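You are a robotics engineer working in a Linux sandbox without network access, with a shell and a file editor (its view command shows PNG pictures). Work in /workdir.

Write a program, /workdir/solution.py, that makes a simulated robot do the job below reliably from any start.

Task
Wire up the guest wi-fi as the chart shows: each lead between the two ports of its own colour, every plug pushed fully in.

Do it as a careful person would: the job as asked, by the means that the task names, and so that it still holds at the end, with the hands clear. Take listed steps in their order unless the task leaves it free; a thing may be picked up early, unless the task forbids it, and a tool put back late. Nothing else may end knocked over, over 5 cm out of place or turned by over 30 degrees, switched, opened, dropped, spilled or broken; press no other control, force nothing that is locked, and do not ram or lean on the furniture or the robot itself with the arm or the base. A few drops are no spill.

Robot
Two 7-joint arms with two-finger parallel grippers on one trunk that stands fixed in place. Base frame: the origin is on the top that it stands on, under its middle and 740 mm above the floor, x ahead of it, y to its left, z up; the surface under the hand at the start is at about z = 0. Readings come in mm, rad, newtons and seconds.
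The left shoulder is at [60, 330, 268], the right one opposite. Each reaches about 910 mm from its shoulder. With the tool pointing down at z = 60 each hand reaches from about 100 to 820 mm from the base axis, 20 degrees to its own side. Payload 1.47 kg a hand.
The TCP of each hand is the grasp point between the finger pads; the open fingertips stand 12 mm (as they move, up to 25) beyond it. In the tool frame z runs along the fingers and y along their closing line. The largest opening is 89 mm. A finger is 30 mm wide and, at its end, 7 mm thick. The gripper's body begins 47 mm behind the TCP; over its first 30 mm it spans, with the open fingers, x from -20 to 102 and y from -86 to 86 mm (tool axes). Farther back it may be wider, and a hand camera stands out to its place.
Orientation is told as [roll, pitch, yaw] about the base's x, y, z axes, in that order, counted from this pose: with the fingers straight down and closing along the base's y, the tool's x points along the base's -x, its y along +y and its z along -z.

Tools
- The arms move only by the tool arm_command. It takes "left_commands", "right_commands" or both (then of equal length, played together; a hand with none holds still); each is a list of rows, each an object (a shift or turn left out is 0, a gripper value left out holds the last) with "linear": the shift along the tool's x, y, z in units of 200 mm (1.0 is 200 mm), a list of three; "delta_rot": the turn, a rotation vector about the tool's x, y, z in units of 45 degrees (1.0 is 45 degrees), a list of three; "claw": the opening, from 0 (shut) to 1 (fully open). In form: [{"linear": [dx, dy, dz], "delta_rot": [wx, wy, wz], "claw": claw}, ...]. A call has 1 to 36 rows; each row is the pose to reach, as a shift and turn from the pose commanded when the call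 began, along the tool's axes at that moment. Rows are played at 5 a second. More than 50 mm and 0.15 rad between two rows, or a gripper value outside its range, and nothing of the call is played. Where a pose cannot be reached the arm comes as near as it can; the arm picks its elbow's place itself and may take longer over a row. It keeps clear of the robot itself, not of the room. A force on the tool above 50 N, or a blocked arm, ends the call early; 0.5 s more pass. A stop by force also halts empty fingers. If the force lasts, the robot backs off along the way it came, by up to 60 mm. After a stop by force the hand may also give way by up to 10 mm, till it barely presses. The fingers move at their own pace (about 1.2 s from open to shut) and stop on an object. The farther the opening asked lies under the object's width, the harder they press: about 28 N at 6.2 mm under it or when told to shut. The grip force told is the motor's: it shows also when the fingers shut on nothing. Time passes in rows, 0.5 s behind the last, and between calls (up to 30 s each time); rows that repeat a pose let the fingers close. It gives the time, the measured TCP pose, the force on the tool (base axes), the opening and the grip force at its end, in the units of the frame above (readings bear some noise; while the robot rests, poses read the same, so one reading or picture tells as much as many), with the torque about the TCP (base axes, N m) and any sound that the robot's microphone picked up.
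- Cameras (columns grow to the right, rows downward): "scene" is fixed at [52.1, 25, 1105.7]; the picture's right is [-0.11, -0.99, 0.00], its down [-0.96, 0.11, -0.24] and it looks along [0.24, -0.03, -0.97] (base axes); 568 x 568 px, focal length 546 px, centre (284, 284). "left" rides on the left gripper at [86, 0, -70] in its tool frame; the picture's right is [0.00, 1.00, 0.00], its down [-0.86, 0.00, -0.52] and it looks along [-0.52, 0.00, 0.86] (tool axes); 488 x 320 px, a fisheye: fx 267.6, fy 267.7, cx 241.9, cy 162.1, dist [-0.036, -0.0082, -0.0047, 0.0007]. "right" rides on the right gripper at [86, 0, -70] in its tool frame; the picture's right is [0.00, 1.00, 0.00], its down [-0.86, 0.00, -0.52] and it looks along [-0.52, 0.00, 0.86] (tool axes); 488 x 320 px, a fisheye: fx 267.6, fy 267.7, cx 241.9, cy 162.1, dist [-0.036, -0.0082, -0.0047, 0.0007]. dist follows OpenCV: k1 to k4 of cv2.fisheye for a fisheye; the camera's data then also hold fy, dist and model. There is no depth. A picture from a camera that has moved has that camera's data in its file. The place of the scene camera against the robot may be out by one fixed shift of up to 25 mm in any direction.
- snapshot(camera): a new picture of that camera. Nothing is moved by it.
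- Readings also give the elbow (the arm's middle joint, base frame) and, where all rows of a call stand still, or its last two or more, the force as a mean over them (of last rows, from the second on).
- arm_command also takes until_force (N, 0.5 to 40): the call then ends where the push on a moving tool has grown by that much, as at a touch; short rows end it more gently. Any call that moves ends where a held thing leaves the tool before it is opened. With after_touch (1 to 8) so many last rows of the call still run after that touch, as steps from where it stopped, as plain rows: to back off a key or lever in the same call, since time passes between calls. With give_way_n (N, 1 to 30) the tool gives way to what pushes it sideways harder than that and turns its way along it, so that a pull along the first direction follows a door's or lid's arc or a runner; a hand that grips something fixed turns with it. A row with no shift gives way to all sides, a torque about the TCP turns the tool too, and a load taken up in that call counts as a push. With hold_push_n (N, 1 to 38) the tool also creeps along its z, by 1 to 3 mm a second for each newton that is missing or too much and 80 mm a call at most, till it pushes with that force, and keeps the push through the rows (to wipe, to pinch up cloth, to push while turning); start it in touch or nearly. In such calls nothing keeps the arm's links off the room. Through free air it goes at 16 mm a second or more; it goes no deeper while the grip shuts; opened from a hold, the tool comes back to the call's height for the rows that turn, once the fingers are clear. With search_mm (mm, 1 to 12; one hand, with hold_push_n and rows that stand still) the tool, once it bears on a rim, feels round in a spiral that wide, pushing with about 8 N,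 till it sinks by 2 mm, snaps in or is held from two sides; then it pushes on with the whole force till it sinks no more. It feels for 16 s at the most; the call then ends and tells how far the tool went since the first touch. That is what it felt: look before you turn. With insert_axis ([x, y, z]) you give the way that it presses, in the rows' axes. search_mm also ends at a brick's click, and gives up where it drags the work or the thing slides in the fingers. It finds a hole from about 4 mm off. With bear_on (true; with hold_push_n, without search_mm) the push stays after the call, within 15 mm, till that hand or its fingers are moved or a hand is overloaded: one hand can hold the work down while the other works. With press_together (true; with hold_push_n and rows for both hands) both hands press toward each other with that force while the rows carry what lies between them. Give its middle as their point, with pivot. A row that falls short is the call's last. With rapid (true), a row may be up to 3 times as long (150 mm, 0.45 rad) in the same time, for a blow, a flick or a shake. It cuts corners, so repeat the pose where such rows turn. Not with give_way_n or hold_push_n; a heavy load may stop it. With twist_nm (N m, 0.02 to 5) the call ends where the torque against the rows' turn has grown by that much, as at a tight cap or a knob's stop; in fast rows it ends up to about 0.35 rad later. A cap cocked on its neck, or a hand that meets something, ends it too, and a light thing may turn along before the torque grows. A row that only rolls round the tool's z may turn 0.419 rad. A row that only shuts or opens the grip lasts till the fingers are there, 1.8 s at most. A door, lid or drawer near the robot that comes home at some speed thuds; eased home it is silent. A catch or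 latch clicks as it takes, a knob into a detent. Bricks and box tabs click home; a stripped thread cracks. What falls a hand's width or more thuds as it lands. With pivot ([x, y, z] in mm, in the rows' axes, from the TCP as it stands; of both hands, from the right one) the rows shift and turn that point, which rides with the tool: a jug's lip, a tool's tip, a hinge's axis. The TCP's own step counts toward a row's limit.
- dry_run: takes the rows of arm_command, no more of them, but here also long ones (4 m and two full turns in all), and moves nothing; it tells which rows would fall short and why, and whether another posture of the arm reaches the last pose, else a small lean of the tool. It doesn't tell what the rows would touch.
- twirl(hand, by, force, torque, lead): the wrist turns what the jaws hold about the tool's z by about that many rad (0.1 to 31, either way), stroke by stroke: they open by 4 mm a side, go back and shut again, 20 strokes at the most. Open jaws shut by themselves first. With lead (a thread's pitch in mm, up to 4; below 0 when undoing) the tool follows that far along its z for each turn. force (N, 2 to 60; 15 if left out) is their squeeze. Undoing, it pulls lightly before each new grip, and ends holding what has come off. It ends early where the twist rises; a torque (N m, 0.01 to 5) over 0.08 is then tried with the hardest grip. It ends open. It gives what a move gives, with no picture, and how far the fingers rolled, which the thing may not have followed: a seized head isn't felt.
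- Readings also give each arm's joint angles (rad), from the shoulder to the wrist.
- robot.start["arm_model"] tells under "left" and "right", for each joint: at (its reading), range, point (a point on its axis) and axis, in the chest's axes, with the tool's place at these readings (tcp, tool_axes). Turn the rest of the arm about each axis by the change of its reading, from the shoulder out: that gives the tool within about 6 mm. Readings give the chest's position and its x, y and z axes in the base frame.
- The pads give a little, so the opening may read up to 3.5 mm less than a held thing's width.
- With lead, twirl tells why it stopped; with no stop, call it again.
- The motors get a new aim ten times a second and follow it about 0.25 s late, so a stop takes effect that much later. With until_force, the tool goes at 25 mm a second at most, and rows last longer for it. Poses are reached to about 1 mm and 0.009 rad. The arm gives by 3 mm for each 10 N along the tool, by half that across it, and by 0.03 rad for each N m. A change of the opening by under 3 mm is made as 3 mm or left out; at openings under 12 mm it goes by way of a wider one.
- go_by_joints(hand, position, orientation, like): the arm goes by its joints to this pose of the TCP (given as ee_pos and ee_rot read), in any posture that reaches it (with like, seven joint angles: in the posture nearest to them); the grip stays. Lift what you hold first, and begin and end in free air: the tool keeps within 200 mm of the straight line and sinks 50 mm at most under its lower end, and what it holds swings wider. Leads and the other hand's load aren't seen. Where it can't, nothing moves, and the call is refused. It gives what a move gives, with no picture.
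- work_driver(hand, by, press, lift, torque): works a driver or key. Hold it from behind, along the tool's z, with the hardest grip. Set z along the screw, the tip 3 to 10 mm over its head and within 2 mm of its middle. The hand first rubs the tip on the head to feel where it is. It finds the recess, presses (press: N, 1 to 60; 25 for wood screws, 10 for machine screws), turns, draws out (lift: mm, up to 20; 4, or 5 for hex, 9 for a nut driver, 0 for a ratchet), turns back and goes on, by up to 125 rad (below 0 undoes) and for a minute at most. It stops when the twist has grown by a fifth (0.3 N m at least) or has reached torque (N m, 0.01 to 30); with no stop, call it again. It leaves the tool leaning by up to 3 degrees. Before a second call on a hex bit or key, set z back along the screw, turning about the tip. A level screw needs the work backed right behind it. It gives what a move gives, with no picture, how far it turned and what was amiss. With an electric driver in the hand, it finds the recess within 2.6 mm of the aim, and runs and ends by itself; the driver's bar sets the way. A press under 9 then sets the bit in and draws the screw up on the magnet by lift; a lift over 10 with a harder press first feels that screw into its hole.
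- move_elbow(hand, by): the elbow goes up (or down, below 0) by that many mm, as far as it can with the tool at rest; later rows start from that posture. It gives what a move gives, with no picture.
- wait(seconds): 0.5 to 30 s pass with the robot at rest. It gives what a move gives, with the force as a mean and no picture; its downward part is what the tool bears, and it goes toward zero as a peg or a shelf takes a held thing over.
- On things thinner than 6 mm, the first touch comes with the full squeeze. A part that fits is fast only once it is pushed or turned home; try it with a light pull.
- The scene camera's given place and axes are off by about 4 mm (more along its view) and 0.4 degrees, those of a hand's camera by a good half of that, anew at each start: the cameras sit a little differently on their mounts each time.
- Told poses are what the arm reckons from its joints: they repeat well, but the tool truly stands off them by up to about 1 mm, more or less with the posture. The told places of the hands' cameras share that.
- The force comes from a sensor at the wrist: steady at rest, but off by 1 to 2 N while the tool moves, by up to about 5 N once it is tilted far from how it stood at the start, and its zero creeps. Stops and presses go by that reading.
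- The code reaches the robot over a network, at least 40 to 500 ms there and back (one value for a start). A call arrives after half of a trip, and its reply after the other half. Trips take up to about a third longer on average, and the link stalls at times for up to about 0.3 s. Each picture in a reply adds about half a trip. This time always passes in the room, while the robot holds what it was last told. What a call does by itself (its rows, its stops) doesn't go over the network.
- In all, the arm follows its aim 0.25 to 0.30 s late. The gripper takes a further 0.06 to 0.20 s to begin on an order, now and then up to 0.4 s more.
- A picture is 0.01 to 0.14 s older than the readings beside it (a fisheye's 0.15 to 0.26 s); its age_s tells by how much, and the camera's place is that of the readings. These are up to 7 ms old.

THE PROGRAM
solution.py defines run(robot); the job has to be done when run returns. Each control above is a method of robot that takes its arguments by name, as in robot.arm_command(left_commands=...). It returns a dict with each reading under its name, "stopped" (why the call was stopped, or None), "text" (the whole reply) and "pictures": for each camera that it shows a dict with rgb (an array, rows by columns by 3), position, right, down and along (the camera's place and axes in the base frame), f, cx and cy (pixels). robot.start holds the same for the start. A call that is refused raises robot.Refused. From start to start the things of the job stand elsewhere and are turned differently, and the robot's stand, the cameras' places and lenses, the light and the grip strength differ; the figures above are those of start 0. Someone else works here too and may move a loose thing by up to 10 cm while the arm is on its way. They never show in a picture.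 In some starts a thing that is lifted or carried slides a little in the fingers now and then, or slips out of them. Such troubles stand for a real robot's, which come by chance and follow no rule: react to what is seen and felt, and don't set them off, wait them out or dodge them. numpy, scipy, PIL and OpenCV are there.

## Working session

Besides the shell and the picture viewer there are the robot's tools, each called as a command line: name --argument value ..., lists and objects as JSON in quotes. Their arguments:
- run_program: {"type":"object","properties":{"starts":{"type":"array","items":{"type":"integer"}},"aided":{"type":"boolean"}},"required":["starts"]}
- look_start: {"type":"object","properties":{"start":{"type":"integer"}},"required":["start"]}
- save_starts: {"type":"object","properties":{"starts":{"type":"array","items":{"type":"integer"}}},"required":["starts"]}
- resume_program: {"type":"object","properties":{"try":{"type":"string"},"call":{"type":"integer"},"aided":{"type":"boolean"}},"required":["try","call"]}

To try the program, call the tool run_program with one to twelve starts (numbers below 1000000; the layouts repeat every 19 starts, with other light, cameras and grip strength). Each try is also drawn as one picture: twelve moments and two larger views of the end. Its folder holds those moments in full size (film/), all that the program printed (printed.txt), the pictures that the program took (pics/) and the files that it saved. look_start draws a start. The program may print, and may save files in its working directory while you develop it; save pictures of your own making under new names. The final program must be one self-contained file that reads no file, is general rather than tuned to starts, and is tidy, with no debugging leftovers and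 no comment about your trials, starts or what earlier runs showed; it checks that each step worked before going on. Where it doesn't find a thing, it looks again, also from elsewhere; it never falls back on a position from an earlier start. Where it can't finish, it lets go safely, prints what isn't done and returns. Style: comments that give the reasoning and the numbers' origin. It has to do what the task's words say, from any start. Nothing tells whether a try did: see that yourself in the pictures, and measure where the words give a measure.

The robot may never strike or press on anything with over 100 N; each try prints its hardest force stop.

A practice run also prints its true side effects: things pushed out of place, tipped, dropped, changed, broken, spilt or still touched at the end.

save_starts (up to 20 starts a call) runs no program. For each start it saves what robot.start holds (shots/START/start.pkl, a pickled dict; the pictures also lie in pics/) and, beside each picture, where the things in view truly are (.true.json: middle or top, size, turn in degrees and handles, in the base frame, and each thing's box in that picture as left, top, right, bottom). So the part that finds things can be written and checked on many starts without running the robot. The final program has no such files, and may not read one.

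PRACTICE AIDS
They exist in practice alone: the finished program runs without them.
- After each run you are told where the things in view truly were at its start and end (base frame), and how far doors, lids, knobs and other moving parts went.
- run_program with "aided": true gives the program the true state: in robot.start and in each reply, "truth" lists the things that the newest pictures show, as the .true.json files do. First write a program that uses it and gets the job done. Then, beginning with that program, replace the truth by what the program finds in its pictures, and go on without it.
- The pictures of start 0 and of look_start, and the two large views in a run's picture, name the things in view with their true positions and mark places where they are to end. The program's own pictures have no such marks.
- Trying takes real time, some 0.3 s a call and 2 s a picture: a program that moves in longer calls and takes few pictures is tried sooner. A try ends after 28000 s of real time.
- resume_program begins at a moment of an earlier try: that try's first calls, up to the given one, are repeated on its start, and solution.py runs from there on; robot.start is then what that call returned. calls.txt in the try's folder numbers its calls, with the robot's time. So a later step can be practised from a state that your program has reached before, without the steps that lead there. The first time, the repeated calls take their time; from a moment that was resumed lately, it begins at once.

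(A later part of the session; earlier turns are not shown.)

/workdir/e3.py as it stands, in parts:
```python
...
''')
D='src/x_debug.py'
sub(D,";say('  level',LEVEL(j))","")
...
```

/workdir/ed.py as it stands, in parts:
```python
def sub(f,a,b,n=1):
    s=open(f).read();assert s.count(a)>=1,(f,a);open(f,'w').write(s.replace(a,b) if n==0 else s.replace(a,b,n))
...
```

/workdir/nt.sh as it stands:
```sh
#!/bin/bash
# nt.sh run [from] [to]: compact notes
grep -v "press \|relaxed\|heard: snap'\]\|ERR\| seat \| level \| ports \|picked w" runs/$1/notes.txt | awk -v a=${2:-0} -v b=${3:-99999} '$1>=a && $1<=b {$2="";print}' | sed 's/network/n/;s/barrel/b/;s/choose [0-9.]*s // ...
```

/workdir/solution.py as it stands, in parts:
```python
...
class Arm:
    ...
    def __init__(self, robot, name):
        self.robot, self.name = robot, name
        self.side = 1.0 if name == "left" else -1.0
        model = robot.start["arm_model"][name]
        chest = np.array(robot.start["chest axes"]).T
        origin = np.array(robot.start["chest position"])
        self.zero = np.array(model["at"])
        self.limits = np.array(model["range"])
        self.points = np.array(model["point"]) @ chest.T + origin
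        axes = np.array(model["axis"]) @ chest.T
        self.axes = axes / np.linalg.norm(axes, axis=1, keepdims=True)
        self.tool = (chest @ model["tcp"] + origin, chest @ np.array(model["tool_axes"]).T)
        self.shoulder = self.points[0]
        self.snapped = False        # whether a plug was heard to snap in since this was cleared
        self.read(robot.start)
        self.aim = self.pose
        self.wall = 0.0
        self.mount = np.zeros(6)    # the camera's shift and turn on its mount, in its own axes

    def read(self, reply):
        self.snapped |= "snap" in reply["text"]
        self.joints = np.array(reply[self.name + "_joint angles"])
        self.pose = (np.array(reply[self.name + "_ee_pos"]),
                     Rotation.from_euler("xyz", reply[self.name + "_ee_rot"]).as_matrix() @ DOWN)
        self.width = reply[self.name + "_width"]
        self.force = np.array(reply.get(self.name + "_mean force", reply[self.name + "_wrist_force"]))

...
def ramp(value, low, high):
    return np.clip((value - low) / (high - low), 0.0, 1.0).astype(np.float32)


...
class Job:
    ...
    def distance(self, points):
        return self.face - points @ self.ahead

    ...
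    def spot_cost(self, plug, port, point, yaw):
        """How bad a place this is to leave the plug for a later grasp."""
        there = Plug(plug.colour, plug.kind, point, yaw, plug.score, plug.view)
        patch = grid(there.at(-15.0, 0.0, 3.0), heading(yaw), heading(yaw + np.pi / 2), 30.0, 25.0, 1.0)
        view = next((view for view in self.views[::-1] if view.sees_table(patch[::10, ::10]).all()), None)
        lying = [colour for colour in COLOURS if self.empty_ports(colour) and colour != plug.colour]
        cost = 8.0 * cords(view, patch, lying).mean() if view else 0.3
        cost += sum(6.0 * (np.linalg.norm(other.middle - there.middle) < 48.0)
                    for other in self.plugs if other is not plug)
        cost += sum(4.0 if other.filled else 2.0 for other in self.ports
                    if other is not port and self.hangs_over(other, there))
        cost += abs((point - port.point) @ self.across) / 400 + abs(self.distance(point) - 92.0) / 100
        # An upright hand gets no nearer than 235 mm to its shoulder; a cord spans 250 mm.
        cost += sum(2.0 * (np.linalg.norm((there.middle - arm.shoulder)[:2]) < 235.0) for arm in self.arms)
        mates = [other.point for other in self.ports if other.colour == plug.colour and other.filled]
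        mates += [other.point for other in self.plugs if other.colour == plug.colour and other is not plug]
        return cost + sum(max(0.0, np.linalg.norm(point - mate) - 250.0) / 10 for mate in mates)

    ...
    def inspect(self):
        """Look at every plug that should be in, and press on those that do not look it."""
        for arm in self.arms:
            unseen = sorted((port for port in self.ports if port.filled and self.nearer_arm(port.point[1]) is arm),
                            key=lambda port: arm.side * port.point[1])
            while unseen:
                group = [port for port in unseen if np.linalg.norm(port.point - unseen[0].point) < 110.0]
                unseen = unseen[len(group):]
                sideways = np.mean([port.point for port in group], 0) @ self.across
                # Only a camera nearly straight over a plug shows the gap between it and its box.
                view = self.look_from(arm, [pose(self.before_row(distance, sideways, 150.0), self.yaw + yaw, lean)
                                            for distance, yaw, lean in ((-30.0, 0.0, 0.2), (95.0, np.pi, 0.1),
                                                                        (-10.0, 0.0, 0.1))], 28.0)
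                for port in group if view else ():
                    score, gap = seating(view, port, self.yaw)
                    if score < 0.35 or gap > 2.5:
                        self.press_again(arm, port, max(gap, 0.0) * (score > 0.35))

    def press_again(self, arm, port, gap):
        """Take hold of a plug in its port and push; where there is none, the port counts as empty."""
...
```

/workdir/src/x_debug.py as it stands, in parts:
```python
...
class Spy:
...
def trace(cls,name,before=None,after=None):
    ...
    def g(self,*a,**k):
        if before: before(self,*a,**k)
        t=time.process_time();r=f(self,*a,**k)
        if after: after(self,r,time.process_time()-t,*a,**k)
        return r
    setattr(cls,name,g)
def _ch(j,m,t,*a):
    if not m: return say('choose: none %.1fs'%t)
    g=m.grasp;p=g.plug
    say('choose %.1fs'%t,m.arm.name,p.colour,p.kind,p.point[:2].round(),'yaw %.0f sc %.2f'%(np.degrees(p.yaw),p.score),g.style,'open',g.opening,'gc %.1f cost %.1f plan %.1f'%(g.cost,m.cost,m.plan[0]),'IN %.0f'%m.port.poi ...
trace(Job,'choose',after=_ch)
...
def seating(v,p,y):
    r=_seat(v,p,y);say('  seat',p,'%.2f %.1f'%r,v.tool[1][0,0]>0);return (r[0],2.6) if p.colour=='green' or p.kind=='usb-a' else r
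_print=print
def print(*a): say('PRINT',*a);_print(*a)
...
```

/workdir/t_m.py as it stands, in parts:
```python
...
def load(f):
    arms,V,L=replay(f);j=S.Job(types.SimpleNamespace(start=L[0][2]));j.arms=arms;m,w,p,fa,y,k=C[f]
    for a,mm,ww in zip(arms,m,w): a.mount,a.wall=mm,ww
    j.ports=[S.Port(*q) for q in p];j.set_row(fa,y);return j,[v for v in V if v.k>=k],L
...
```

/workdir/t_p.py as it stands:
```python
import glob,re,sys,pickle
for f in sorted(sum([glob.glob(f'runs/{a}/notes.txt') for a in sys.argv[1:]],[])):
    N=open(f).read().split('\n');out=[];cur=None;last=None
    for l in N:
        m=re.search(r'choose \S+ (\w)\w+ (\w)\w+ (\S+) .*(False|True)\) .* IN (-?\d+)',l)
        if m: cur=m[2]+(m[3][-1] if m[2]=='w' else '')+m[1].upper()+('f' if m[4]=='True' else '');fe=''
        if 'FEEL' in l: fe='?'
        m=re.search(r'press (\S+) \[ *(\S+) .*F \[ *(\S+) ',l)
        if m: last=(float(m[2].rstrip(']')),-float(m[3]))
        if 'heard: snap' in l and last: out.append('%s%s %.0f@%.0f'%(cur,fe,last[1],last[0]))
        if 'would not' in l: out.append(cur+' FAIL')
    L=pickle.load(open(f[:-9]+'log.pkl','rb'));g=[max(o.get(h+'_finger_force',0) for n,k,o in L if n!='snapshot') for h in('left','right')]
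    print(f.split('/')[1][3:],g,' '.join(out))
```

run_program --starts '[3,17,6,10,15,16]' --aided true

```text
start 3: the program ran to its end; ended at 690 s after 348 calls; force stops 0; side effects: none; picture: runs/013_start3/film.png
truly, at the start (base frame, mm): green lead middle [128.0, 126.0, 3.0]; green plug middle [222.0, 191.0, 7.0], turned -86.0 degrees; green plug middle [230.0, 72.0, 7.0], turned -86.0 degrees; yellow lead middle [260.0, 44.0, 4.0]; yellow plug middle [373.0, 42.0, 7.0], turned -120.0 degrees; yellow plug middle [313.0, -62.0, 7.0], turned -120.0 degrees; blue lead middle [240.0, -73.0, 3.0]; blue plug middle [353.0, -19.0, 7.0], turned -98.0 degrees; blue plug middle [332.0, -157.0, 7.0], turned -98.0 degrees; red lead middle [253.0, -283.0, 3.0]; red plug middle [357.0, -196.0, 6.0], turned -86.0 degrees; red plug middle [367.0, -356.0, 6.0], turned -86.0 degrees; white lead middle [215.0, -516.0, 3.0]; white plug middle [301.0, -433.0, 5.0], turned -79.0 degrees; white plug middle [327.0, -560.0, 5.0], turned -79.0 degrees
truly, at the end (base frame, mm): green lead middle [312.0, 230.0, 30.0]; green plug middle [408.0, 280.0, 50.0], turned -90.0 degrees; green plug middle [408.0, 180.0, 50.0], turned -90.0 degrees; yellow lead middle [310.0, 57.0, 30.0]; yellow plug middle [408.0, 100.0, 50.0], turned -90.0 degrees; yellow plug middle [408.0, 0.0, 50.0], turned -90.0 degrees; blue lead middle [310.0, -155.0, 26.0]; blue plug middle [408.0, -75.0, 50.0], turned -90.0 degrees; blue plug middle [408.0, -235.0, 50.0], turned -90.0 degrees; red lead middle [313.0, -270.0, 29.0]; red plug middle [406.0, -145.0, 50.0], turned -90.0 degrees; red plug middle [407.0, -395.0, 50.0], turned -90.0 degrees; white lead middle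 [312.0, -386.0, 30.0]; white plug middle [406.0, -295.0, 49.0], turned -89.0 degrees; white plug middle [406.0, -475.0, 50.0], turned -90.0 degrees
All five leads are plugged in.

start 17: the program ran to its end; ended at 904 s after 398 calls; force stops 0; side effects: none; picture: runs/013_start17/film.png
truly, at the start (base frame, mm): green lead middle [245.0, 166.0, 3.0]; green plug middle [356.0, 194.0, 7.0], turned -107.0 degrees; green plug middle [322.0, 80.0, 7.0], turned -107.0 degrees; yellow lead middle [154.0, -59.0, 3.0]; yellow plug middle [211.0, 41.0, 7.0], turned -61.0 degrees; yellow plug middle [269.0, -65.0, 7.0], turned -61.0 degrees; blue lead middle [242.0, -8.0, 3.0]; blue plug middle [365.0, 11.0, 7.0], turned -115.0 degrees; blue plug middle [305.0, -116.0, 7.0], turned -115.0 degrees; red lead middle [252.0, -288.0, 3.0]; red plug middle [350.0, -195.0, 6.0], turned -83.0 degrees; red plug middle [370.0, -354.0, 6.0], turned -83.0 degrees; white lead middle [129.0, -493.0, 3.0]; white plug middle [175.0, -382.0, 5.0], turned -55.0 degrees; white plug middle [250.0, -488.0, 5.0], turned -55.0 degrees
truly, at the end (base frame, mm): green lead middle [311.0, 230.0, 30.0]; green plug middle [408.0, 280.0, 50.0], turned -90.0 degrees; green plug middle [408.0, 180.0, 50.0], turned -90.0 degrees; yellow lead middle [311.0, 49.0, 31.0]; yellow plug middle [408.0, 100.0, 50.0], turned -89.0 degrees; yellow plug middle [408.0, 0.0, 50.0], turned -90.0 degrees; blue lead middle [310.0, -153.0, 28.0]; blue plug middle [408.0, -75.0, 50.0], turned -90.0 degrees; blue plug middle [408.0, -235.0, 50.0], turned -90.0 degrees; red lead middle [314.0, -269.0, 27.0]; red plug middle [407.0, -145.0, 50.0], turned -90.0 degrees; red plug middle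 [406.0, -395.0, 50.0], turned -91.0 degrees; white lead middle [312.0, -385.0, 33.0]; white plug middle [406.0, -295.0, 51.0], turned -90.0 degrees; white plug middle [406.0, -475.0, 50.0], turned -90.0 degrees
All five leads are plugged in.

start 6: the program ran to its end; ended at 512 s after 284 calls; force stops 0; side effects: none; picture: runs/013_start6/film.png
truly, at the start (base frame, mm): green lead middle [201.0, 306.0, 3.0]; green plug middle [315.0, 326.0, 7.0], turned -111.0 degrees; green plug middle [271.0, 214.0, 7.0], turned -111.0 degrees; yellow lead middle [171.0, 102.0, 4.0]; yellow plug middle [270.0, 161.0, 7.0], turned -90.0 degrees; yellow plug middle [270.0, 41.0, 7.0], turned -91.0 degrees; blue lead middle [219.0, 27.0, 4.0]; blue plug middle [330.0, 87.0, 7.0], turned -96.0 degrees; blue plug middle [313.0, -60.0, 7.0], turned -100.0 degrees; red lead middle [262.0, -103.0, 3.0]; red plug middle [378.0, -32.0, 6.0], turned -96.0 degrees; red plug middle [362.0, -191.0, 6.0], turned -95.0 degrees; white lead middle [211.0, -387.0, 3.0]; white plug middle [316.0, -329.0, 5.0], turned -94.0 degrees; white plug middle [308.0, -458.0, 5.0], turned -94.0 degrees
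truly, at the end (base frame, mm): green lead middle [311.0, 330.0, 31.0]; green plug middle [408.0, 380.0, 50.0], turned -90.0 degrees; green plug middle [408.0, 280.0, 50.0], turned -90.0 degrees; yellow lead middle [311.0, 150.0, 31.0]; yellow plug middle [408.0, 200.0, 50.0], turned -90.0 degrees; yellow plug middle [408.0, 100.0, 50.0], turned -90.0 degrees; blue lead middle [309.0, -55.0, 27.0]; blue plug middle [408.0, 25.0, 50.0], turned -89.0 degrees; blue plug middle [408.0, -135.0, 50.0], turned -91.0 degrees; red lead middle [314.0, -169.0, 28.0]; red plug middle [407.0, -45.0, 50.0], turned -90.0 degrees; red plug middle [406.0, -295.0, 50.0], turned -90.0 degrees; white lead middle [313.0, -285.0, 30.0]; white plug middle [406.0, -195.0, 50.0], turned -90.0 degrees; white plug middle [406.0, -375.0, 50.0], turned -90.0 degrees
All five leads are plugged in.

start 10: the program ran to its end; ended at 628 s after 331 calls; force stops 0; side effects: none; picture: runs/013_start10/film.png
truly, at the start (base frame, mm): green lead middle [212.0, 261.0, 4.0]; green plug middle [304.0, 330.0, 7.0], turned -85.0 degrees; green plug middle [315.0, 210.0, 7.0], turned -84.0 degrees; yellow lead middle [160.0, 54.0, 3.0]; yellow plug middle [235.0, 142.0, 7.0], turned -72.0 degrees; yellow plug middle [272.0, 28.0, 7.0], turned -72.0 degrees; blue lead middle [257.0, 167.0, 3.0]; blue plug middle [374.0, 214.0, 7.0], turned -102.0 degrees; blue plug middle [344.0, 77.0, 7.0], turned -102.0 degrees; red lead middle [228.0, -193.0, 3.0]; red plug middle [321.0, -95.0, 6.0], turned -80.0 degrees; red plug middle [350.0, -252.0, 6.0], turned -80.0 degrees; white lead middle [263.0, -384.0, 3.0]; white plug middle [380.0, -355.0, 5.0], turned -109.0 degrees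; white plug middle [338.0, -478.0, 5.0], turned -109.0 degrees
truly, at the end (base frame, mm): green lead middle [312.0, 330.0, 30.0]; green plug middle [408.0, 380.0, 50.0], turned -90.0 degrees; green plug middle [408.0, 280.0, 50.0], turned -90.0 degrees; yellow lead middle [311.0, 153.0, 30.0]; yellow plug middle [408.0, 200.0, 50.0], turned -90.0 degrees; yellow plug middle [408.0, 100.0, 50.0], turned -90.0 degrees; blue lead middle [309.0, -55.0, 29.0]; blue plug middle [408.0, 25.0, 50.0], turned -90.0 degrees; blue plug middle [408.0, -135.0, 50.0], turned -91.0 degrees; red lead middle [315.0, -169.0, 27.0]; red plug middle [407.0, -45.0, 50.0], turned -90.0 degrees; red plug middle [407.0, -295.0, 50.0], turned -90.0 degrees; white lead middle [313.0, -285.0, 29.0]; white plug middle [406.0, -195.0, 50.0], turned -90.0 degrees; white plug middle [406.0, -375.0, 49.0], turned -90.0 degrees
yellow plug: the left arm took another posture than planned
All five leads are plugged in.

start 15: the program ran to its end; ended at 785 s after 339 calls; force stops 0; side effects: none; picture: runs/013_start15/film.png
truly, at the start (base frame, mm): green lead middle [263.0, 319.0, 3.0]; green plug middle [339.0, 405.0, 7.0], turned -73.0 degrees; green plug middle [374.0, 290.0, 7.0], turned -73.0 degrees; yellow lead middle [204.0, 161.0, 3.0]; yellow plug middle [284.0, 244.0, 7.0], turned -75.0 degrees; yellow plug middle [315.0, 128.0, 7.0], turned -75.0 degrees; blue lead middle [249.0, -116.0, 3.0]; blue plug middle [323.0, -15.0, 7.0], turned -70.0 degrees; blue plug middle [371.0, -147.0, 7.0], turned -71.0 degrees; red lead middle [264.0, -153.0, 4.0]; red plug middle [376.0, -82.0, 6.0], turned -93.0 degrees; red plug middle [369.0, -242.0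, 6.0], turned -97.0 degrees; white lead middle [211.0, -357.0, 3.0]; white plug middle [308.0, -285.0, 5.0], turned -86.0 degrees; white plug middle [317.0, -415.0, 5.0], turned -86.0 degrees
truly, at the end (base frame, mm): green lead middle [311.0, 331.0, 30.0]; green plug middle [408.0, 380.0, 50.0], turned -90.0 degrees; green plug middle [408.0, 280.0, 50.0], turned -90.0 degrees; yellow lead middle [311.0, 149.0, 31.0]; yellow plug middle [408.0, 200.0, 50.0], turned -90.0 degrees; yellow plug middle [408.0, 100.0, 50.0], turned -89.0 degrees; blue lead middle [310.0, -56.0, 25.0]; blue plug middle [408.0, 25.0, 50.0], turned -90.0 degrees; blue plug middle [408.0, -135.0, 50.0], turned -91.0 degrees; red lead middle [314.0, -170.0, 28.0]; red plug middle [407.0, -45.0, 50.0], turned -90.0 degrees; red plug middle [407.0, -295.0, 50.0], turned -90.0 degrees; white lead middle [313.0, -285.0, 29.0]; white plug middle [406.0, -195.0, 50.0], turned -89.0 degrees; white plug middle [406.0, -375.0, 49.0], turned -90.0 degrees
All five leads are plugged in.

start 16: the program ran to its end; ended at 678 s after 337 calls; force stops 0; side effects: none; picture: runs/013_start16/film.png
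truly, at the start (base frame, mm): green lead middle [216.0, 348.0, 3.0]; green plug middle [282.0, 442.0, 7.0], turned -66.0 degrees; green plug middle [330.0, 332.0, 7.0], turned -66.0 degrees; yellow lead middle [264.0, 219.0, 9.0]; yellow plug middle [362.0, 277.0, 7.0], turned -92.0 degrees; yellow plug middle [358.0, 157.0, 7.0], turned -92.0 degrees; blue lead middle [216.0, 57.0, 3.0]; blue plug middle [298.0, 153.0, 7.0], turned -75.0 degrees; blue plug middle [334.0, 18.0, 7.0], turned -75.0 degrees; red lead middle [165.0, -136.0, 3.0]; red plug middle [291.0, -88.0, 6.0], turned -106.0 degrees; red plug middle [248.0, -242.0, 6.0], turned -106.0 degrees; white lead middle [260.0, -316.0, 2.0]; white plug middle [310.0, -196.0, 5.0], turned -64.0 degrees; white plug middle [368.0, -313.0, 5.0], turned -64.0 degrees
truly, at the end (base frame, mm): green lead middle [311.0, 330.0, 31.0]; green plug middle [408.0, 380.0, 50.0], turned -90.0 degrees; green plug middle [408.0, 280.0, 50.0], turned -90.0 degrees; yellow lead middle [313.0, 147.0, 40.0]; yellow plug middle [408.0, 200.0, 50.0], turned -90.0 degrees; yellow plug middle [408.0, 100.0, 50.0], turned -89.0 degrees; blue lead middle [309.0, -55.0, 28.0]; blue plug middle [408.0, 25.0, 50.0], turned -89.0 degrees; blue plug middle [408.0, -135.0, 50.0], turned -91.0 degrees; red lead middle [314.0, -170.0, 28.0]; red plug middle [407.0, -45.0, 50.0], turned -90.0 degrees; red plug middle [406.0, -295.0, 49.0], turned -90.0 degrees; white lead middle [316.0, -301.0, 27.0]; white plug middle [406.0, -195.0, 50.0], turned -90.0 degrees; white plug middle [406.0, -375.0, 50.0], turned -90.0 degrees
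All five leads are plugged in.
```

```bash
cd /workdir; cp -r src src_013; python3 t_p.py '013_*'; for s in 3 17 6 10 15 16; do echo == $s; W=140 ./nt.sh 013_start$s | grep -v "fresh\| IN \|search\|AGAIN" | head -14; grep " seat " runs/013_start$s/notes.txt | awk '{printf "%s:%s/%s%s ",substr($4,1,1),$(NF-2),$(NF-1),($NF=="True"?"f":"")}'; echo; done
```

```text
_start10 [28.6, 28.6] wcR 13@-4 waRf 10@-3 gLf 9@0 rR 21@-4 rR 20@-4 gLf 15@-2 bR 14@-2 yL 16@-3 bL 10@-5 yR 12@-2
_start15 [28.8, 28.5] waR 9@-1 yL 15@-1 rL 17@-3 gL 18@-5 yLf 11@-5 gL 16@-3 bR 10@-5 wcR 13@-3 rRf 19@-3 bL 10@-4
_start16 [28.6, 28.6] waR 17@1 rRf? 20@-8 bR 15@-2 bL 10@-4 yL 16@-4 yL 12@0 gLf 15@-2 gL 9@-4 wcRf 11@-5 rRf 20@-4
_start17 [28.7, 28.7] bR 13@-1 rR 11@-4 rR 11@-3 bR 13@-2 waRf 10@-7 yRf 10@-5 gLf 10@-4 yL 14@-1 gLf 8@-4 wcR? 22@-0
_start3 [28.4, 28.6] waR 13@-5 wcRf 14@-4 rR 11@-3 bR 15@-2 rR 13@-5 gL 11@-4 yL 16@-3 bR 10@-4 yR 15@-2 gLf 11@-0
_start6 [28.7, 28.7] waR 8@-5 bRf 18@-4 bL 10@-4 rR 11@-2 rR 13@-4 wcR 14@-1 gLf 16@-4 gLf 10@0 yLf 17@-2 yLf 11@-5
== 3
98 R red b [363 -195] yaw 12 sc 0.95 (21,1.3,0,0,F) o25 gc 0.0 cost 6.6 plan 5.3 MOVE[302 -266]
145 R blue n [358 -16] yaw 19 sc 0.96 (21,1.3,0,0,F) o28 gc 0.0 cost 6.4 plan 1.2 MOVE[302 -115]
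184 # [" 2 (R hand): touch
257 L green n [233 281] yaw 66 sc 0.90 (12,1.3,0.3,-0.45,T) open 45.38998236219682 gc 8.7 cost 11.4 plan 0.0 MOVE[298 270]
264 # [" 2 (L hand): touch
348 PRINT All five leads are plugged in.
y:0.83/-2.5f g:0.93/-1.5f g:0.99/-1.0f y:0.66/-4.0 b:0.66/-4.0 r:0.63/-4.0 b:0.74/-2.5 w:0.86/-1.5f r:0.83/-3.0f w:0.89/1.5f 
== 17
133 R yellow n [288 -140] yaw -1 sc 0.83 (-4,1.3,0,0,F) o28 gc 6.0 cost 9.4 plan 0.0 MOVE[327 -0]
162 L green n [364 194] yaw -16 sc 0.96 (21,1.3,0,0,F) o28 gc 0.0 cost 8.0 plan 7.1 MOVE[322 308]
211 L green n [347 310] yaw 18 sc 0.94 (21,1.3,0,0,F) o28 gc 0.0 cost 6.6 plan 0.0 MOVE[302 280]
224 L green n [325 290] yaw 20 sc 0.99 (21,1.3,0,0,F) o28 gc 0.0 cost 9.9 plan 6.8 MOVE[302 255]
238 L green n [328 265] yaw 14 sc 1.00 (21,1.3,0,0,F) o28 gc 0.0 cost 11.0 plan 5.6 MOVE[302 297]
250 L green n [325 304] yaw 25 sc 0.99 (21,1.3,0,0,F) o28 gc 0.0 cost 11.2 plan 0.0 MOVE[303 264]
281 R white usb-c [180 -367] yaw 79 sc 0.99 (12,1.3,-0.6,0.45,F) open 43.38998236219682 gc 8.9 cost 13.0 plan 4.5 MOVE[316 -312]
295 R white usb-c [327 -290] yaw 47 sc 0.99 (-4,1.3,0,0,F) o26 gc 6.0 cost 9.8 plan 2.5 MOVE[326 -258]
295 R white usb-c [327 -290] yaw 47 sc 0.99 (-4,1.3,0,0,F) o26 gc 6.0 cost 9.8 plan 2.5 MOVE[326 -258]
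327 FEEL [-6 0.2 0 ] F [0.1 0.1 1.8] rot [2 -36 -5] w 12.8
328 # ['the R tool went since the first touch: [5.7,-0.7,2.2]',' 1 (right hand): it sank and bears again,or is held from two sides; the comm
398 PRINT All five leads are plugged in.
y:0.85/-1.5f g:0.91/-1.5f g:0.96/-0.5f y:0.73/-4.0 b:0.68/-1.0 r:0.68/-2.0 b:0.70/-4.0 w:0.90/1.5f r:0.80/-2.5f w:0.89/-3.5f 
== 6
284 PRINT All five leads are plugged in.
b:0.86/-4.0f y:0.82/-3.5f y:0.78/-3.0f g:0.89/-1.5f g:0.98/-2.0f r:0.64/-2.0 b:0.73/-3.5 w:0.85/0.5 r:0.58/-3.5 w:0.91/1.5f 
== 10
73 # [" 2 (R hand): touch
209 L blue n [356 131] yaw 60 sc 0.99 (21,1.3,0,0,F) o28 gc 0.0 cost 5.0 plan 0.0 MOVE[302 -0]
216 # [" 2 (L hand): touch
246 PRINT yellow plug: the L arm took another posture than planned
331 PRINT All five leads are plugged in.
b:0.74/-4.0f y:0.77/-4.0f y:0.78/-3.5f g:0.92/-3.0f g:0.99/-2.0f r:0.65/-2.0 b:0.72/-1.0 w:0.90/0.5 r:0.68/-4.0 w:0.97/3.0f 
== 15
181 R white usb-c [315 -283] yaw 5 sc 0.99 (21,1.3,0,0,F) o26 gc 0.0 cost 5.5 plan 0.0 MOVE[301 -323]
339 PRINT All five leads are plugged in.
b:0.65/0.5 y:0.65/0.5 y:0.87/-1.5f g:0.89/-1.5f g:0.97/-0.5f r:0.84/-4.0f b:0.86/-4.0f w:0.94/0.5f r:0.86/-4.0f w:0.97/0.5f 
== 16
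68 FEEL [-10.4 0.8 0.5] F [-2.9 0.8 1.2] rot [-4 0 -4] w 12.0
69 # ['the R tool went since the first touch: [2.4,1.8,0.7]']
194 R white usb-c [316 -195] yaw 25 sc 0.93 (21,1.3,0,0,T) o26 gc 0.0 cost 5.5 plan 0.0 MOVE[302 -160]
205 R white usb-c [311 -149] yaw 50 sc 0.88 (21,1.3,0,0,T) o26 gc 0.0 cost 7.1 plan 0.0 MOVE[302 -190]
216 R red b [249 -254] yaw -54 sc 0.95 (13,1.3,0.45,0,F) o25 gc 4.8 cost 7.8 plan 2.4 MOVE[321 -259]
249 R red b [395 -260] yaw -21 sc 0.96 (21,1.3,-0.25,0,F) o21 gc 5.2 cost 8.3 plan 0.0 MOVE[295 -170]
337 PRINT All five leads are plugged in.
b:0.68/-4.0 y:0.69/-3.5 y:0.65/-3.0 g:0.78/-2.0 g:0.95/-2.0f r:0.80/-1.5f b:0.90/-0.5f w:0.89/1.0f r:0.87/-1.0f w:0.95/3.0f 
```

```bash
cd /workdir; sed -n '/AGAIN/,$p' runs/013_start6/notes.txt | head -24 | cut -d' ' -f1,3- | sed 's/  */ /g' | cut -c1-150; W=170 ./nt.sh 013_start10 238 256; grep -h "ERR" runs/013_*/notes.txt | awk '{k=$5" "$6; n[k]++; a[k]+=$8; aa[k]+=$8*$8; s[k]+=$10*$10; y[k]+=$12*$12} END{for(k in n) printf "%s n=%d along %.1f sd %.1f side rms %.1f yaw rms %.1f\n",k,n[k],a[k]/n[k],sqrt(aa[k]/n[k]-(a[k]/n[k])^2),sqrt(s[k]/n[k]),sqrt(y[k]/n[k])}'; grep -h "heard" runs/01[013]_*/notes.txt | grep -o "heard[^']*" | sort | uniq -c
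```

```text
227 AGAIN green network port at y = 280 2.6
232 picked w 14.8 dz 0.0
232 press 12.0 [-2.4 0.1 0. ] F [-0.1 1.3 -0.2] rot [0. 0. 4.] w 14.8
233 press 18.0 [-2.1 0.2 0.2] F [-10.7 1.6 2.8] rot [ 4. 14. -4.] w 14.8
234 press 24.0 [-1.9 0.1 0.4] F [-14.8 0.1 -2.1] rot [ 4. 17. -1.] w 14.8
235 press 30.0 [-2. 0.1 0.3] F [-22.6 2. 0.3] rot [ 2. 16. -3.] w 14.8
236 press 30.0 [-1.9 0.2 0.3] F [-28.8 1.7 -0.3] rot [-0. 16. 1.] w 14.8
237 press 1.0 [-2.1 0.1 0.1] F [-31.1 0.1 0.3] rot [ 4. 9. -1.] w 14.8
238 press 1.0 [-3.1 0.3 -1. ] F [-5.9 2.8 -3.9] rot [ -3. -33. -0.] w 14.8
239 relaxed [-2.9 0.3 -0.8] F [-3.2 2.4 0. ] rot [ -9. -26. 2.] w 14.8
243 seat green network port at y = 380 0.98 -2.0 True
243 AGAIN green network port at y = 380 2.6
248 picked w 15.1 dz 0.8
248 press 12.0 [-2.8 0.2 0.8] F [-0.1 0.2 -0.4] rot [-2. -4. 1.] w 15.1
249 press 18.0 [-2.5 0.2 1.1] F [-9.3 0. 1.7] rot [-4. 7. 1.] w 15.1
250 press 24.0 [-2.3 0.3 1.4] F [-18.4 1.8 2.4] rot [-3. 17. 1.] w 14.8
251 press 30.0 [-2.4 0.3 1.3] F [-21.8 1.1 -0.6] rot [ 2. 12. -1.] w 14.8
252 press 30.0 [-2.2 0.4 1.3] F [-29.1 1.5 -0.4] rot [-3. 19. 3.] w 14.8
253 press 1.0 [-2.3 0.3 1.2] F [-29. -0.2 -2.5] rot [-2. 12. 1.] w 14.8
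254 press 1.0 [-3.3 0.5 0. ] F [-4.9 -1.4 -4.1] rot [ 4. -37. -5.] w 14.8
255 press 1.0 [-3. 0.6 0.4] F [-4.6 -1.5 1.2] rot [ 4. -21. -6.] w 14.8
256 relaxed [-2.7 -0.1 0.4] F [-1.1 -0.8 0.6] rot [ 5. -14. 1.] w 14.8
260 seat red barrel port at y = -45 0.64 -2.0 False
260 seat blue network port at y = -135 0.73 -3.5 False
239 L yellow n [282 34] yaw -42 sc 0.78 (21,1.3,0,0,T) o28 gc 0.0 cost 2.5 plan 0.0 IN 100
241 L yellow n [284 34] yaw -42 sc 0.94 (21,1.3,0,0,T) o28 gc 0.0 cost 0.8 plan 1.0 IN 100 fresh
246 PRINT yellow plug: the L arm took another posture than planned
250 R yellow n [286 35] yaw -43 sc 0.96 (21,1.3,0,0,F) o28 gc 0.0 cost 4.0 plan 0.0 IN 100
253 R yellow n [284 33] yaw -42 sc 0.97 (21,1.3,0,0,F) o28 gc 0.0 cost 2.4 plan 0.0 IN 100 fresh
network False n=34 along 1.1 sd 0.9 side rms 0.8 yaw rms 0.7
barrel True n=3 along -0.1 sd 1.2 side rms 0.4 yaw rms 1.3
usb-a False n=4 along 1.6 sd 0.7 side rms 0.7 yaw rms 0.9
usb-c True n=5 along -0.3 sd 1.0 side rms 0.5 yaw rms 0.6
network True n=15 along 1.4 sd 1.3 side rms 1.1 yaw rms 0.9
usb-c False n=6 along 1.3 sd 0.8 side rms 0.7 yaw rms 1.0
barrel False n=13 along 1.8 sd 0.8 side rms 0.5 yaw rms 0.8
usb-a True n=3 along -0.7 sd 0.2 side rms 0.7 yaw rms 1.4
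      2 heard: pop
    218 heard: snap
```

```bash
cd /workdir; grep -l "pop" runs/0*/notes.txt; for f in $(grep -l "pop" runs/0*/notes.txt); do grep -B7 -A7 "pop" $f | cut -d' ' -f1,3- | sed 's/  */ /g' | cut -c1-160; done; python3 - <<'E'
import pickle,numpy as np
L=pickle.load(open('runs/013_start10/log.pkl','rb'))
for k in range(239,248):
    n,kw,o=L[k]
    if n!='snapshot': print(k,n,kw.get('like') and np.round(kw['like'],2),o['left_joint angles'],o['left_ee_pos'])
E
```

```text
runs/011_start1/notes.txt
runs/011_start4/notes.txt
169 press 46.0 [5.6 0.8 1.3] F [-38.3 -2.7 -1.8] rot [-24. 136. 7.] w 15.1
170 press 46.0 [5.6 0.8 1.3] F [-42.4 -1.4 -1.8] rot [-24. 134. 7.] w 15.1
171 press 1.0 [5.6 0.8 1.3] F [-43.6 0.5 -2.5] rot [-24. 136. 7.] w 15.1
172 press 1.0 [5.2 0.8 0.5] F [-13.7 1.9 -0.9] rot [-14. 107. 3.] w 15.1
173 press 1.0 [5. 0.7 0.2] F [-2.9 2. 0. ] rot [-8. 94. 0.] w 15.1
174 relaxed [4.9 0.7 0.2] F [-0.8 2.2 -0.4] rot [-7. 91. -2.] w 15.1
174 PRINT yellow plug: it would not go into the yellow network port at y = -0
175 # ['heard: pop']
181 choose 2.5s right yellow network [313. -3.] yaw -15 sc 0.96 (21.0, 1.3, 0.0, False) open 28.0 gc 0.0 cost 2.8 plan 0.0 IN -0 
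183 choose 0.2s right yellow network [314. -4.] yaw -15 sc 0.94 (21.0, 1.3, 0.0, False) open 28.0 gc 0.0 cost 1.3 plan 0.0 IN -0 fresh
184 ERR right network False along 1.4 side -0.8 yaw 0.1 z 7.0 tilt 90 [15.0, 13.0, 39.0]
186 picked w 15.1 dz 0.5
186 level 0.0
188 press 12.0 [-9.8 0.7 0.4] F [-1.9 0.2 1. ] rot [-2. 7. 4.] w 14.8
189 press 18.0 [-6.2 0.2 1. ] F [-5. 0. -0.7] rot [-3. 14. 4.] w 14.8
301 press 46.0 [4.3 1.3 1.3] F [-36.6 -3. -0.1] rot [-16. 98. -40.] w 15.1
302 press 46.0 [4.8 1.3 1.3] F [-37.2 -4.3 0. ] rot [-14. 108. -40.] w 15.1
303 press 1.0 [5.2 1.3 1.3] F [-39.7 -3.1 3.8] rot [-12. 113. -38.] w 15.1
304 press 1.0 [4.8 1.1 1. ] F [-21.6 2.6 -6.3] rot [-15. 89. -32.] w 15.1
305 press 1.0 [4.2 1.3 0.3] F [-3.5 1.7 -5. ] rot [-20. 56. -30.] w 15.1
306 relaxed [4. 1.3 0.1] F [-1.2 2. -2.4] rot [-18. 49. -30.] w 15.1
306 PRINT yellow plug: it would not go into the yellow network port at y = 200
307 # ['heard: pop']
312 choose 0.5s left yellow network [318. 214.] yaw 27 sc 0.95 (21.0, 1.3, 0.0, False) open 28.0 gc 0.0 cost 2.8 plan 0.0 IN 200 
314 choose 0.2s left yellow network [318. 211.] yaw 25 sc 0.96 (21.0, 1.3, 0.0, False) open 28.0 gc 0.0 cost 0.3 plan 0.0 IN 200 fresh
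315 ERR left network False along 1.3 side -0.4 yaw -1.0 z 7.0 tilt 90 [15.0, 13.0, 39.0]
317 picked w 15.1 dz -0.1
317 level 0.0
319 press 12.0 [-9.9 0.2 0.4] F [-3.2 0.3 1.9] rot [ 2. -0. -2.] w 15.1
320 press 18.0 [-8.3 0.6 0.6] F [-6.7 -0.8 0.2] rot [ 4. 9. -4.] w 15.1
240 arm_command None [0.028, -0.279, 0.937, 2.641, 0.36, 0.698, -0.072] [266.6, 48.3, 96.3]
242 arm_command None [0.086, -0.489, 0.808, 2.541, 0.422, 0.991, -0.147] [267.0, 49.1, 169.9]
243 go_by_joints [ 0.07 -0.48  0.82  2.53  0.42  0.99 -0.14] [0.08, -0.478, 0.812, 2.532, 0.415, 0.991, -0.143] [268.4, 47.5, 170.1]
244 arm_command None [-0.026, -0.295, 0.995, 2.637, 0.379, 0.703, -0.079] [267.5, 48.2, 95.9]
245 arm_command None [-0.169, 0.12, 1.058, 2.677, -0.272, 0.417, 0.403] [268.2, 48.3, 26.2]
246 arm_command None [-0.168, 0.12, 1.056, 2.677, -0.276, 0.415, 0.405] [268.5, 48.4, 26.1]
247 arm_command None [-0.168, 0.12, 1.056, 2.677, -0.276, 0.415, 0.405] [268.5, 48.4, 26.1]
```

```bash
cd /workdir; python3 - <<'E'
import pickle,numpy as np
L=pickle.load(open('runs/011_start1/log.pkl','rb'))
print({k:v for k,v in L[175][2].items() if k not in('truth','text','pictures') and not k.startswith(('left','right','chest'))})
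print([l for l in L[175][2]['text'].split('\n') if not l.startswith(('left','right','chest'))])
s=[o for n,k,o in L if n=='snapshot'][3];print({k:(v if k not in('truth','pictures') else '..') for k,v in s.items()})
E
```

```text
{'stopped': None, 'time_s': 351.2, 'heard': 'pop'}
['time_s: 351.2', 'heard: pop']
{'stopped': None, 'text': 'taken', 'taken': '', 'truth': '..', 'pictures': '..'}
```

```bash
cd /workdir; cat > e4.py <<'E'
from ed import *
sub(A,'''        self.snapped |= "snap" in reply["text"]\n''','''        self.snapped |= "snap" in reply.get("heard", "")
        self.popped |= "pop" in reply.get("heard", "")
''')
sub(A,'''        self.snapped = False        # whether a plug was heard to snap in since this was cleared\n''',
'''        # Whether a plug was heard to snap in, or to pop out, since these were last cleared.
        self.snapped = self.popped = False
''')
sub(J,'''press on those that do not look it."""
        for arm in self.arms:
''','''press on those that do not look it."""
        # A pop does not tell which plug has come loose.
        popped = any(arm.popped for arm in self.arms)
        for arm in self.arms:
            arm.popped = False
''')
sub(J,'''                    if score < 0.35 or gap > 2.5:
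                        self.press_again(arm, port, max(gap, 0.0) * (score > 0.35))''','''                    # The gap is read to about 3 mm; an empty port fits the outline far worse than 0.35.
                    if popped or score < 0.35 or gap > 3.5:
                        self.press_again(arm, port, max(gap, 0.0) * (score > 0.35))''')
sub(J,'''        cost += abs((point - port.point) @ self.across) / 400 + abs(self.distance(point) - 92.0) / 100
''','''        # A bent cord may spring the plug 25 mm toward the board, so each new try goes farther back.
        best = min(92.0 + 20.0 * self.shifted[plug.colour], 135.0)
        cost += abs((point - port.point) @ self.across) / 400 + abs(self.distance(point) - best) / 60
''')
sub(J,'''        cost += sum(2.0 * (np.linalg.norm((there.middle - arm.shoulder)[:2]) < 235.0) for arm in self.arms)''',
'''        cost += sum(2.0 * ramp(np.linalg.norm((there.middle - arm.shoulder)[:2]), 240.0, 205.0) for arm in self.arms)''')
D='src/x_debug.py'
sub(D,"return (r[0],2.6) if p.colour=='green' or p.kind=='usb-a' else r","return r")
sub(D,"'open',g.opening,","'open %.1f'%g.opening,")
E
python3 e4.py; python3 dev.py src/x_debug.py; python3 -c "import ast;ast.parse(open('solution.py').read())"; cat > res.sh <<'E'
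#!/bin/bash
# res.sh run: oddities of a run
python3 t_p.py "$1_*"
for d in runs/$1_*; do s=${d#runs/}; echo "== $s ($(tail -1 $d/notes.txt | cut -d' ' -f1,2))"; W=${W:-140} ./nt.sh $s | grep -v "fresh\| IN \|search\|All five\| 2 (. hand): touch\|since the first touch" | head -${N:-14}; done
E
chmod +x res.sh
```

```text
(no output)
```

run_program --starts '[208,1901,3804,5708,7612,9513]' --aided true

```text
start 208: the program ran to its end; ended at 564 s after 278 calls; force stops 0; side effects: none; picture: runs/014_start208/film.png
truly, at the start (base frame, mm): green lead middle [226.0, 341.0, 3.0]; green plug middle [287.0, 439.0, 7.0], turned -64.0 degrees; green plug middle [341.0, 332.0, 7.0], turned -63.0 degrees; yellow lead middle [202.0, 248.0, 4.0]; yellow plug middle [315.0, 275.0, 7.0], turned -107.0 degrees; yellow plug middle [275.0, 156.0, 7.0], turned -114.0 degrees; blue lead middle [225.0, 8.0, 3.0]; blue plug middle [319.0, 92.0, 7.0], turned -83.0 degrees; blue plug middle [337.0, -47.0, 7.0], turned -83.0 degrees; red lead middle [205.0, -223.0, 3.0]; red plug middle [283.0, -113.0, 6.0], turned -72.0 degrees; red plug middle [333.0, -265.0, 6.0], turned -72.0 degrees; white lead middle [267.0, -404.0, 3.0]; white plug middle [359.0, -326.0, 5.0], turned -83.0 degrees; white plug middle [376.0, -455.0, 5.0], turned -83.0 degrees
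truly, at the end (base frame, mm): green lead middle [311.0, 330.0, 31.0]; green plug middle [408.0, 380.0, 50.0], turned -90.0 degrees; green plug middle [408.0, 280.0, 50.0], turned -90.0 degrees; yellow lead middle [311.0, 150.0, 32.0]; yellow plug middle [408.0, 200.0, 50.0], turned -90.0 degrees; yellow plug middle [408.0, 100.0, 50.0], turned -90.0 degrees; blue lead middle [310.0, -55.0, 26.0]; blue plug middle [408.0, 25.0, 50.0], turned -90.0 degrees; blue plug middle [408.0, -135.0, 50.0], turned -90.0 degrees; red lead middle [313.0, -169.0, 30.0]; red plug middle [407.0, -45.0, 50.0], turned -90.0 degrees; red plug middle [406.0, -295.0, 50.0], turned -90.0 degrees; white lead middle [312.0, -285.0, 31.0]; white plug middle [406.0, -195.0, 50.0], turned -89.0 degrees; white plug middle [406.0, -375.0, 50.0], turned -90.0 degrees
All five leads are plugged in.

start 1901: the program ran to its end; ended at 542 s after 278 calls; force stops 0; side effects: none; picture: runs/014_start1901/film.png
truly, at the start (base frame, mm): green lead middle [222.0, 155.0, 3.0]; green plug middle [315.0, 222.0, 7.0], turned -85.0 degrees; green plug middle [325.0, 103.0, 7.0], turned -85.0 degrees; yellow lead middle [198.0, 104.0, 4.0]; yellow plug middle [308.0, 140.0, 7.0], turned -103.0 degrees; yellow plug middle [280.0, 24.0, 7.0], turned -104.0 degrees; blue lead middle [249.0, -138.0, 3.0]; blue plug middle [300.0, -23.0, 7.0], turned -58.0 degrees; blue plug middle [374.0, -142.0, 7.0], turned -58.0 degrees; red lead middle [158.0, -185.0, 3.0]; red plug middle [272.0, -113.0, 6.0], turned -94.0 degrees; red plug middle [260.0, -273.0, 6.0], turned -94.0 degrees; white lead middle [154.0, -495.0, 3.0]; white plug middle [242.0, -414.0, 5.0], turned -80.0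 degrees; white plug middle [265.0, -542.0, 5.0], turned -80.0 degrees
truly, at the end (base frame, mm): green lead middle [311.0, 229.0, 31.0]; green plug middle [408.0, 280.0, 50.0], turned -90.0 degrees; green plug middle [408.0, 180.0, 50.0], turned -89.0 degrees; yellow lead middle [311.0, 50.0, 33.0]; yellow plug middle [408.0, 100.0, 50.0], turned -89.0 degrees; yellow plug middle [408.0, 0.0, 50.0], turned -90.0 degrees; blue lead middle [310.0, -155.0, 26.0]; blue plug middle [408.0, -75.0, 50.0], turned -90.0 degrees; blue plug middle [408.0, -235.0, 50.0], turned -91.0 degrees; red lead middle [314.0, -269.0, 30.0]; red plug middle [406.0, -145.0, 50.0], turned -90.0 degrees; red plug middle [407.0, -395.0, 50.0], turned -90.0 degrees; white lead middle [312.0, -384.0, 31.0]; white plug middle [406.0, -295.0, 50.0], turned -90.0 degrees; white plug middle [406.0, -475.0, 50.0], turned -91.0 degrees
All five leads are plugged in.

start 3804: the program ran to its end; ended at 648 s after 300 calls; force stops 0; side effects: none; picture: runs/014_start3804/film.png
truly, at the start (base frame, mm): green lead middle [258.0, 230.0, 3.0]; green plug middle [340.0, 310.0, 7.0], turned -77.0 degrees; green plug middle [368.0, 194.0, 7.0], turned -77.0 degrees; yellow lead middle [192.0, 193.0, 4.0]; yellow plug middle [288.0, 257.0, 7.0], turned -88.0 degrees; yellow plug middle [293.0, 137.0, 7.0], turned -87.0 degrees; blue lead middle [253.0, 74.0, 7.0]; blue plug middle [365.0, 136.0, 7.0], turned -97.0 degrees; blue plug middle [348.0, -3.0, 7.0], turned -97.0 degrees; red lead middle [154.0, -57.0, 3.0]; red plug middle [270.0, 13.0, 6.0], turned -95.0 degrees; red plug middle [255.0, -147.0, 6.0], turned -95.0 degrees; white lead middle [253.0,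 -303.0, 3.0]; white plug middle [373.0, -310.0, 5.0], turned -126.0 degrees; white plug middle [297.0, -415.0, 5.0], turned -126.0 degrees
truly, at the end (base frame, mm): green lead middle [311.0, 331.0, 31.0]; green plug middle [408.0, 380.0, 50.0], turned -90.0 degrees; green plug middle [408.0, 280.0, 50.0], turned -90.0 degrees; yellow lead middle [311.0, 150.0, 32.0]; yellow plug middle [408.0, 200.0, 50.0], turned -90.0 degrees; yellow plug middle [408.0, 100.0, 50.0], turned -89.0 degrees; blue lead middle [309.0, -58.0, 34.0]; blue plug middle [408.0, 25.0, 50.0], turned -90.0 degrees; blue plug middle [408.0, -135.0, 50.0], turned -90.0 degrees; red lead middle [314.0, -170.0, 30.0]; red plug middle [407.0, -45.0, 50.0], turned -90.0 degrees; red plug middle [407.0, -295.0, 50.0], turned -90.0 degrees; white lead middle [313.0, -284.0, 28.0]; white plug middle [406.0, -195.0, 50.0], turned -90.0 degrees; white plug middle [406.0, -375.0, 50.0], turned -90.0 degrees
All five leads are plugged in.

start 5708: the program ran to its end; ended at 662 s after 299 calls; force stops 0; side effects: none; picture: runs/014_start5708/film.png
truly, at the start (base frame, mm): green lead middle [232.0, 412.0, 3.0]; green plug middle [347.0, 412.0, 7.0], turned -122.0 degrees; green plug middle [282.0, 307.0, 7.0], turned -123.0 degrees; yellow lead middle [233.0, 262.0, 3.0]; yellow plug middle [293.0, 360.0, 7.0], turned -63.0 degrees; yellow plug middle [348.0, 254.0, 7.0], turned -63.0 degrees; blue lead middle [254.0, 59.0, 3.0]; blue plug middle [372.0, 103.0, 7.0], turned -103.0 degrees; blue plug middle [339.0, -33.0, 7.0], turned -103.0 degrees; red lead middle [233.0, -58.0, 4.0]; red plug middle [311.0, 67.0, 6.0], turned -79.0 degrees; red plug middle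 [342.0, -90.0, 6.0], turned -79.0 degrees; white lead middle [160.0, -194.0, 3.0]; white plug middle [244.0, -108.0, 5.0], turned -77.0 degrees; white plug middle [274.0, -235.0, 5.0], turned -77.0 degrees
truly, at the end (base frame, mm): green lead middle [311.0, 430.0, 32.0]; green plug middle [408.0, 480.0, 50.0], turned -91.0 degrees; green plug middle [408.0, 380.0, 50.0], turned -90.0 degrees; yellow lead middle [311.0, 250.0, 32.0]; yellow plug middle [408.0, 300.0, 50.0], turned -90.0 degrees; yellow plug middle [408.0, 200.0, 50.0], turned -89.0 degrees; blue lead middle [309.0, 45.0, 27.0]; blue plug middle [408.0, 125.0, 50.0], turned -89.0 degrees; blue plug middle [408.0, -35.0, 50.0], turned -90.0 degrees; red lead middle [315.0, -80.0, 32.0]; red plug middle [407.0, 55.0, 50.0], turned -90.0 degrees; red plug middle [406.0, -195.0, 50.0], turned -92.0 degrees; white lead middle [312.0, -185.0, 34.0]; white plug middle [406.0, -95.0, 50.0], turned -90.0 degrees; white plug middle [406.0, -275.0, 50.0], turned -90.0 degrees
All five leads are plugged in.

start 7612: the program ran to its end; ended at 549 s after 283 calls; force stops 0; side effects: none; picture: runs/014_start7612/film.png
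truly, at the start (base frame, mm): green lead middle [241.0, 461.0, 3.0]; green plug middle [355.0, 444.0, 7.0], turned -130.0 degrees; green plug middle [278.0, 352.0, 7.0], turned -130.0 degrees; yellow lead middle [255.0, 127.0, 3.0]; yellow plug middle [367.0, 154.0, 7.0], turned -108.0 degrees; yellow plug middle [330.0, 40.0, 7.0], turned -108.0 degrees; blue lead middle [254.0, -73.0, 3.0]; blue plug middle [362.0, -9.0, 7.0], turned -93.0 degrees; blue plug middle [354.0, -148.0, 7.0], turned -93.0 degrees; red lead middle [163.0, -91.0, 3.0]; red plug middle [284.0, -31.0, 6.0], turned -100.0 degrees; red plug middle [257.0, -190.0, 6.0], turned -101.0 degrees; white lead middle [202.0, -390.0, 3.0]; white plug middle [260.0, -285.0, 5.0], turned -61.0 degrees; white plug middle [322.0, -398.0, 5.0], turned -61.0 degrees
truly, at the end (base frame, mm): green lead middle [312.0, 332.0, 31.0]; green plug middle [408.0, 380.0, 50.0], turned -91.0 degrees; green plug middle [408.0, 280.0, 50.0], turned -90.0 degrees; yellow lead middle [311.0, 150.0, 30.0]; yellow plug middle [408.0, 200.0, 50.0], turned -90.0 degrees; yellow plug middle [408.0, 100.0, 50.0], turned -90.0 degrees; blue lead middle [310.0, -55.0, 26.0]; blue plug middle [408.0, 25.0, 50.0], turned -89.0 degrees; blue plug middle [408.0, -135.0, 50.0], turned -90.0 degrees; red lead middle [314.0, -169.0, 30.0]; red plug middle [407.0, -45.0, 50.0], turned -90.0 degrees; red plug middle [407.0, -295.0, 50.0], turned -90.0 degrees; white lead middle [312.0, -284.0, 30.0]; white plug middle [406.0, -195.0, 50.0], turned -90.0 degrees; white plug middle [406.0, -375.0, 50.0], turned -91.0 degrees
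All five leads are plugged in.

start 9513: the program ran to its end; ended at 832 s after 365 calls; force stops 0; side effects: none; picture: runs/014_start9513/film.png
truly, at the start (base frame, mm): green lead middle [171.0, 208.0, 4.0]; green plug middle [251.0, 291.0, 7.0], turned -75.0 degrees; green plug middle [281.0, 176.0, 8.0], turned -74.0 degrees; yellow lead middle [255.0, 134.0, 3.0]; yellow plug middle [367.0, 162.0, 7.0], turned -108.0 degrees; yellow plug middle [331.0, 48.0, 7.0], turned -107.0 degrees; blue lead middle [205.0, -60.0, 3.0]; blue plug middle [322.0, -16.0, 7.0], turned -103.0 degrees; blue plug middle [290.0, -152.0, 7.0], turned -103.0 degrees; red lead middle [241.0, -139.0, 4.0]; red plug middle [364.0, -83.0, 6.0], turned -102.0 degrees; red plug middle [330.0, -240.0, 6.0], turned -102.0 degrees; white lead middle [200.0, -557.0, 3.0]; white plug middle [238.0, -443.0, 5.0], turned -51.0 degrees; white plug middle [320.0, -544.0, 5.0], turned -51.0 degrees
truly, at the end (base frame, mm): green lead middle [311.0, 229.0, 33.0]; green plug middle [408.0, 280.0, 50.0], turned -90.0 degrees; green plug middle [408.0, 180.0, 50.0], turned -89.0 degrees; yellow lead middle [313.0, 56.0, 28.0]; yellow plug middle [408.0, 100.0, 50.0], turned -91.0 degrees; yellow plug middle [408.0, 0.0, 50.0], turned -90.0 degrees; blue lead middle [309.0, -156.0, 29.0]; blue plug middle [408.0, -75.0, 50.0], turned -89.0 degrees; blue plug middle [408.0, -235.0, 50.0], turned -90.0 degrees; red lead middle [315.0, -269.0, 26.0]; red plug middle [407.0, -145.0, 50.0], turned -90.0 degrees; red plug middle [406.0, -395.0, 50.0], turned -91.0 degrees; white lead middle [312.0, -384.0, 33.0]; white plug middle [406.0, -295.0, 50.0], turned -90.0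 degrees; white plug middle [406.0, -475.0, 50.0], turned -90.0 degrees
All five leads are plugged in.
```

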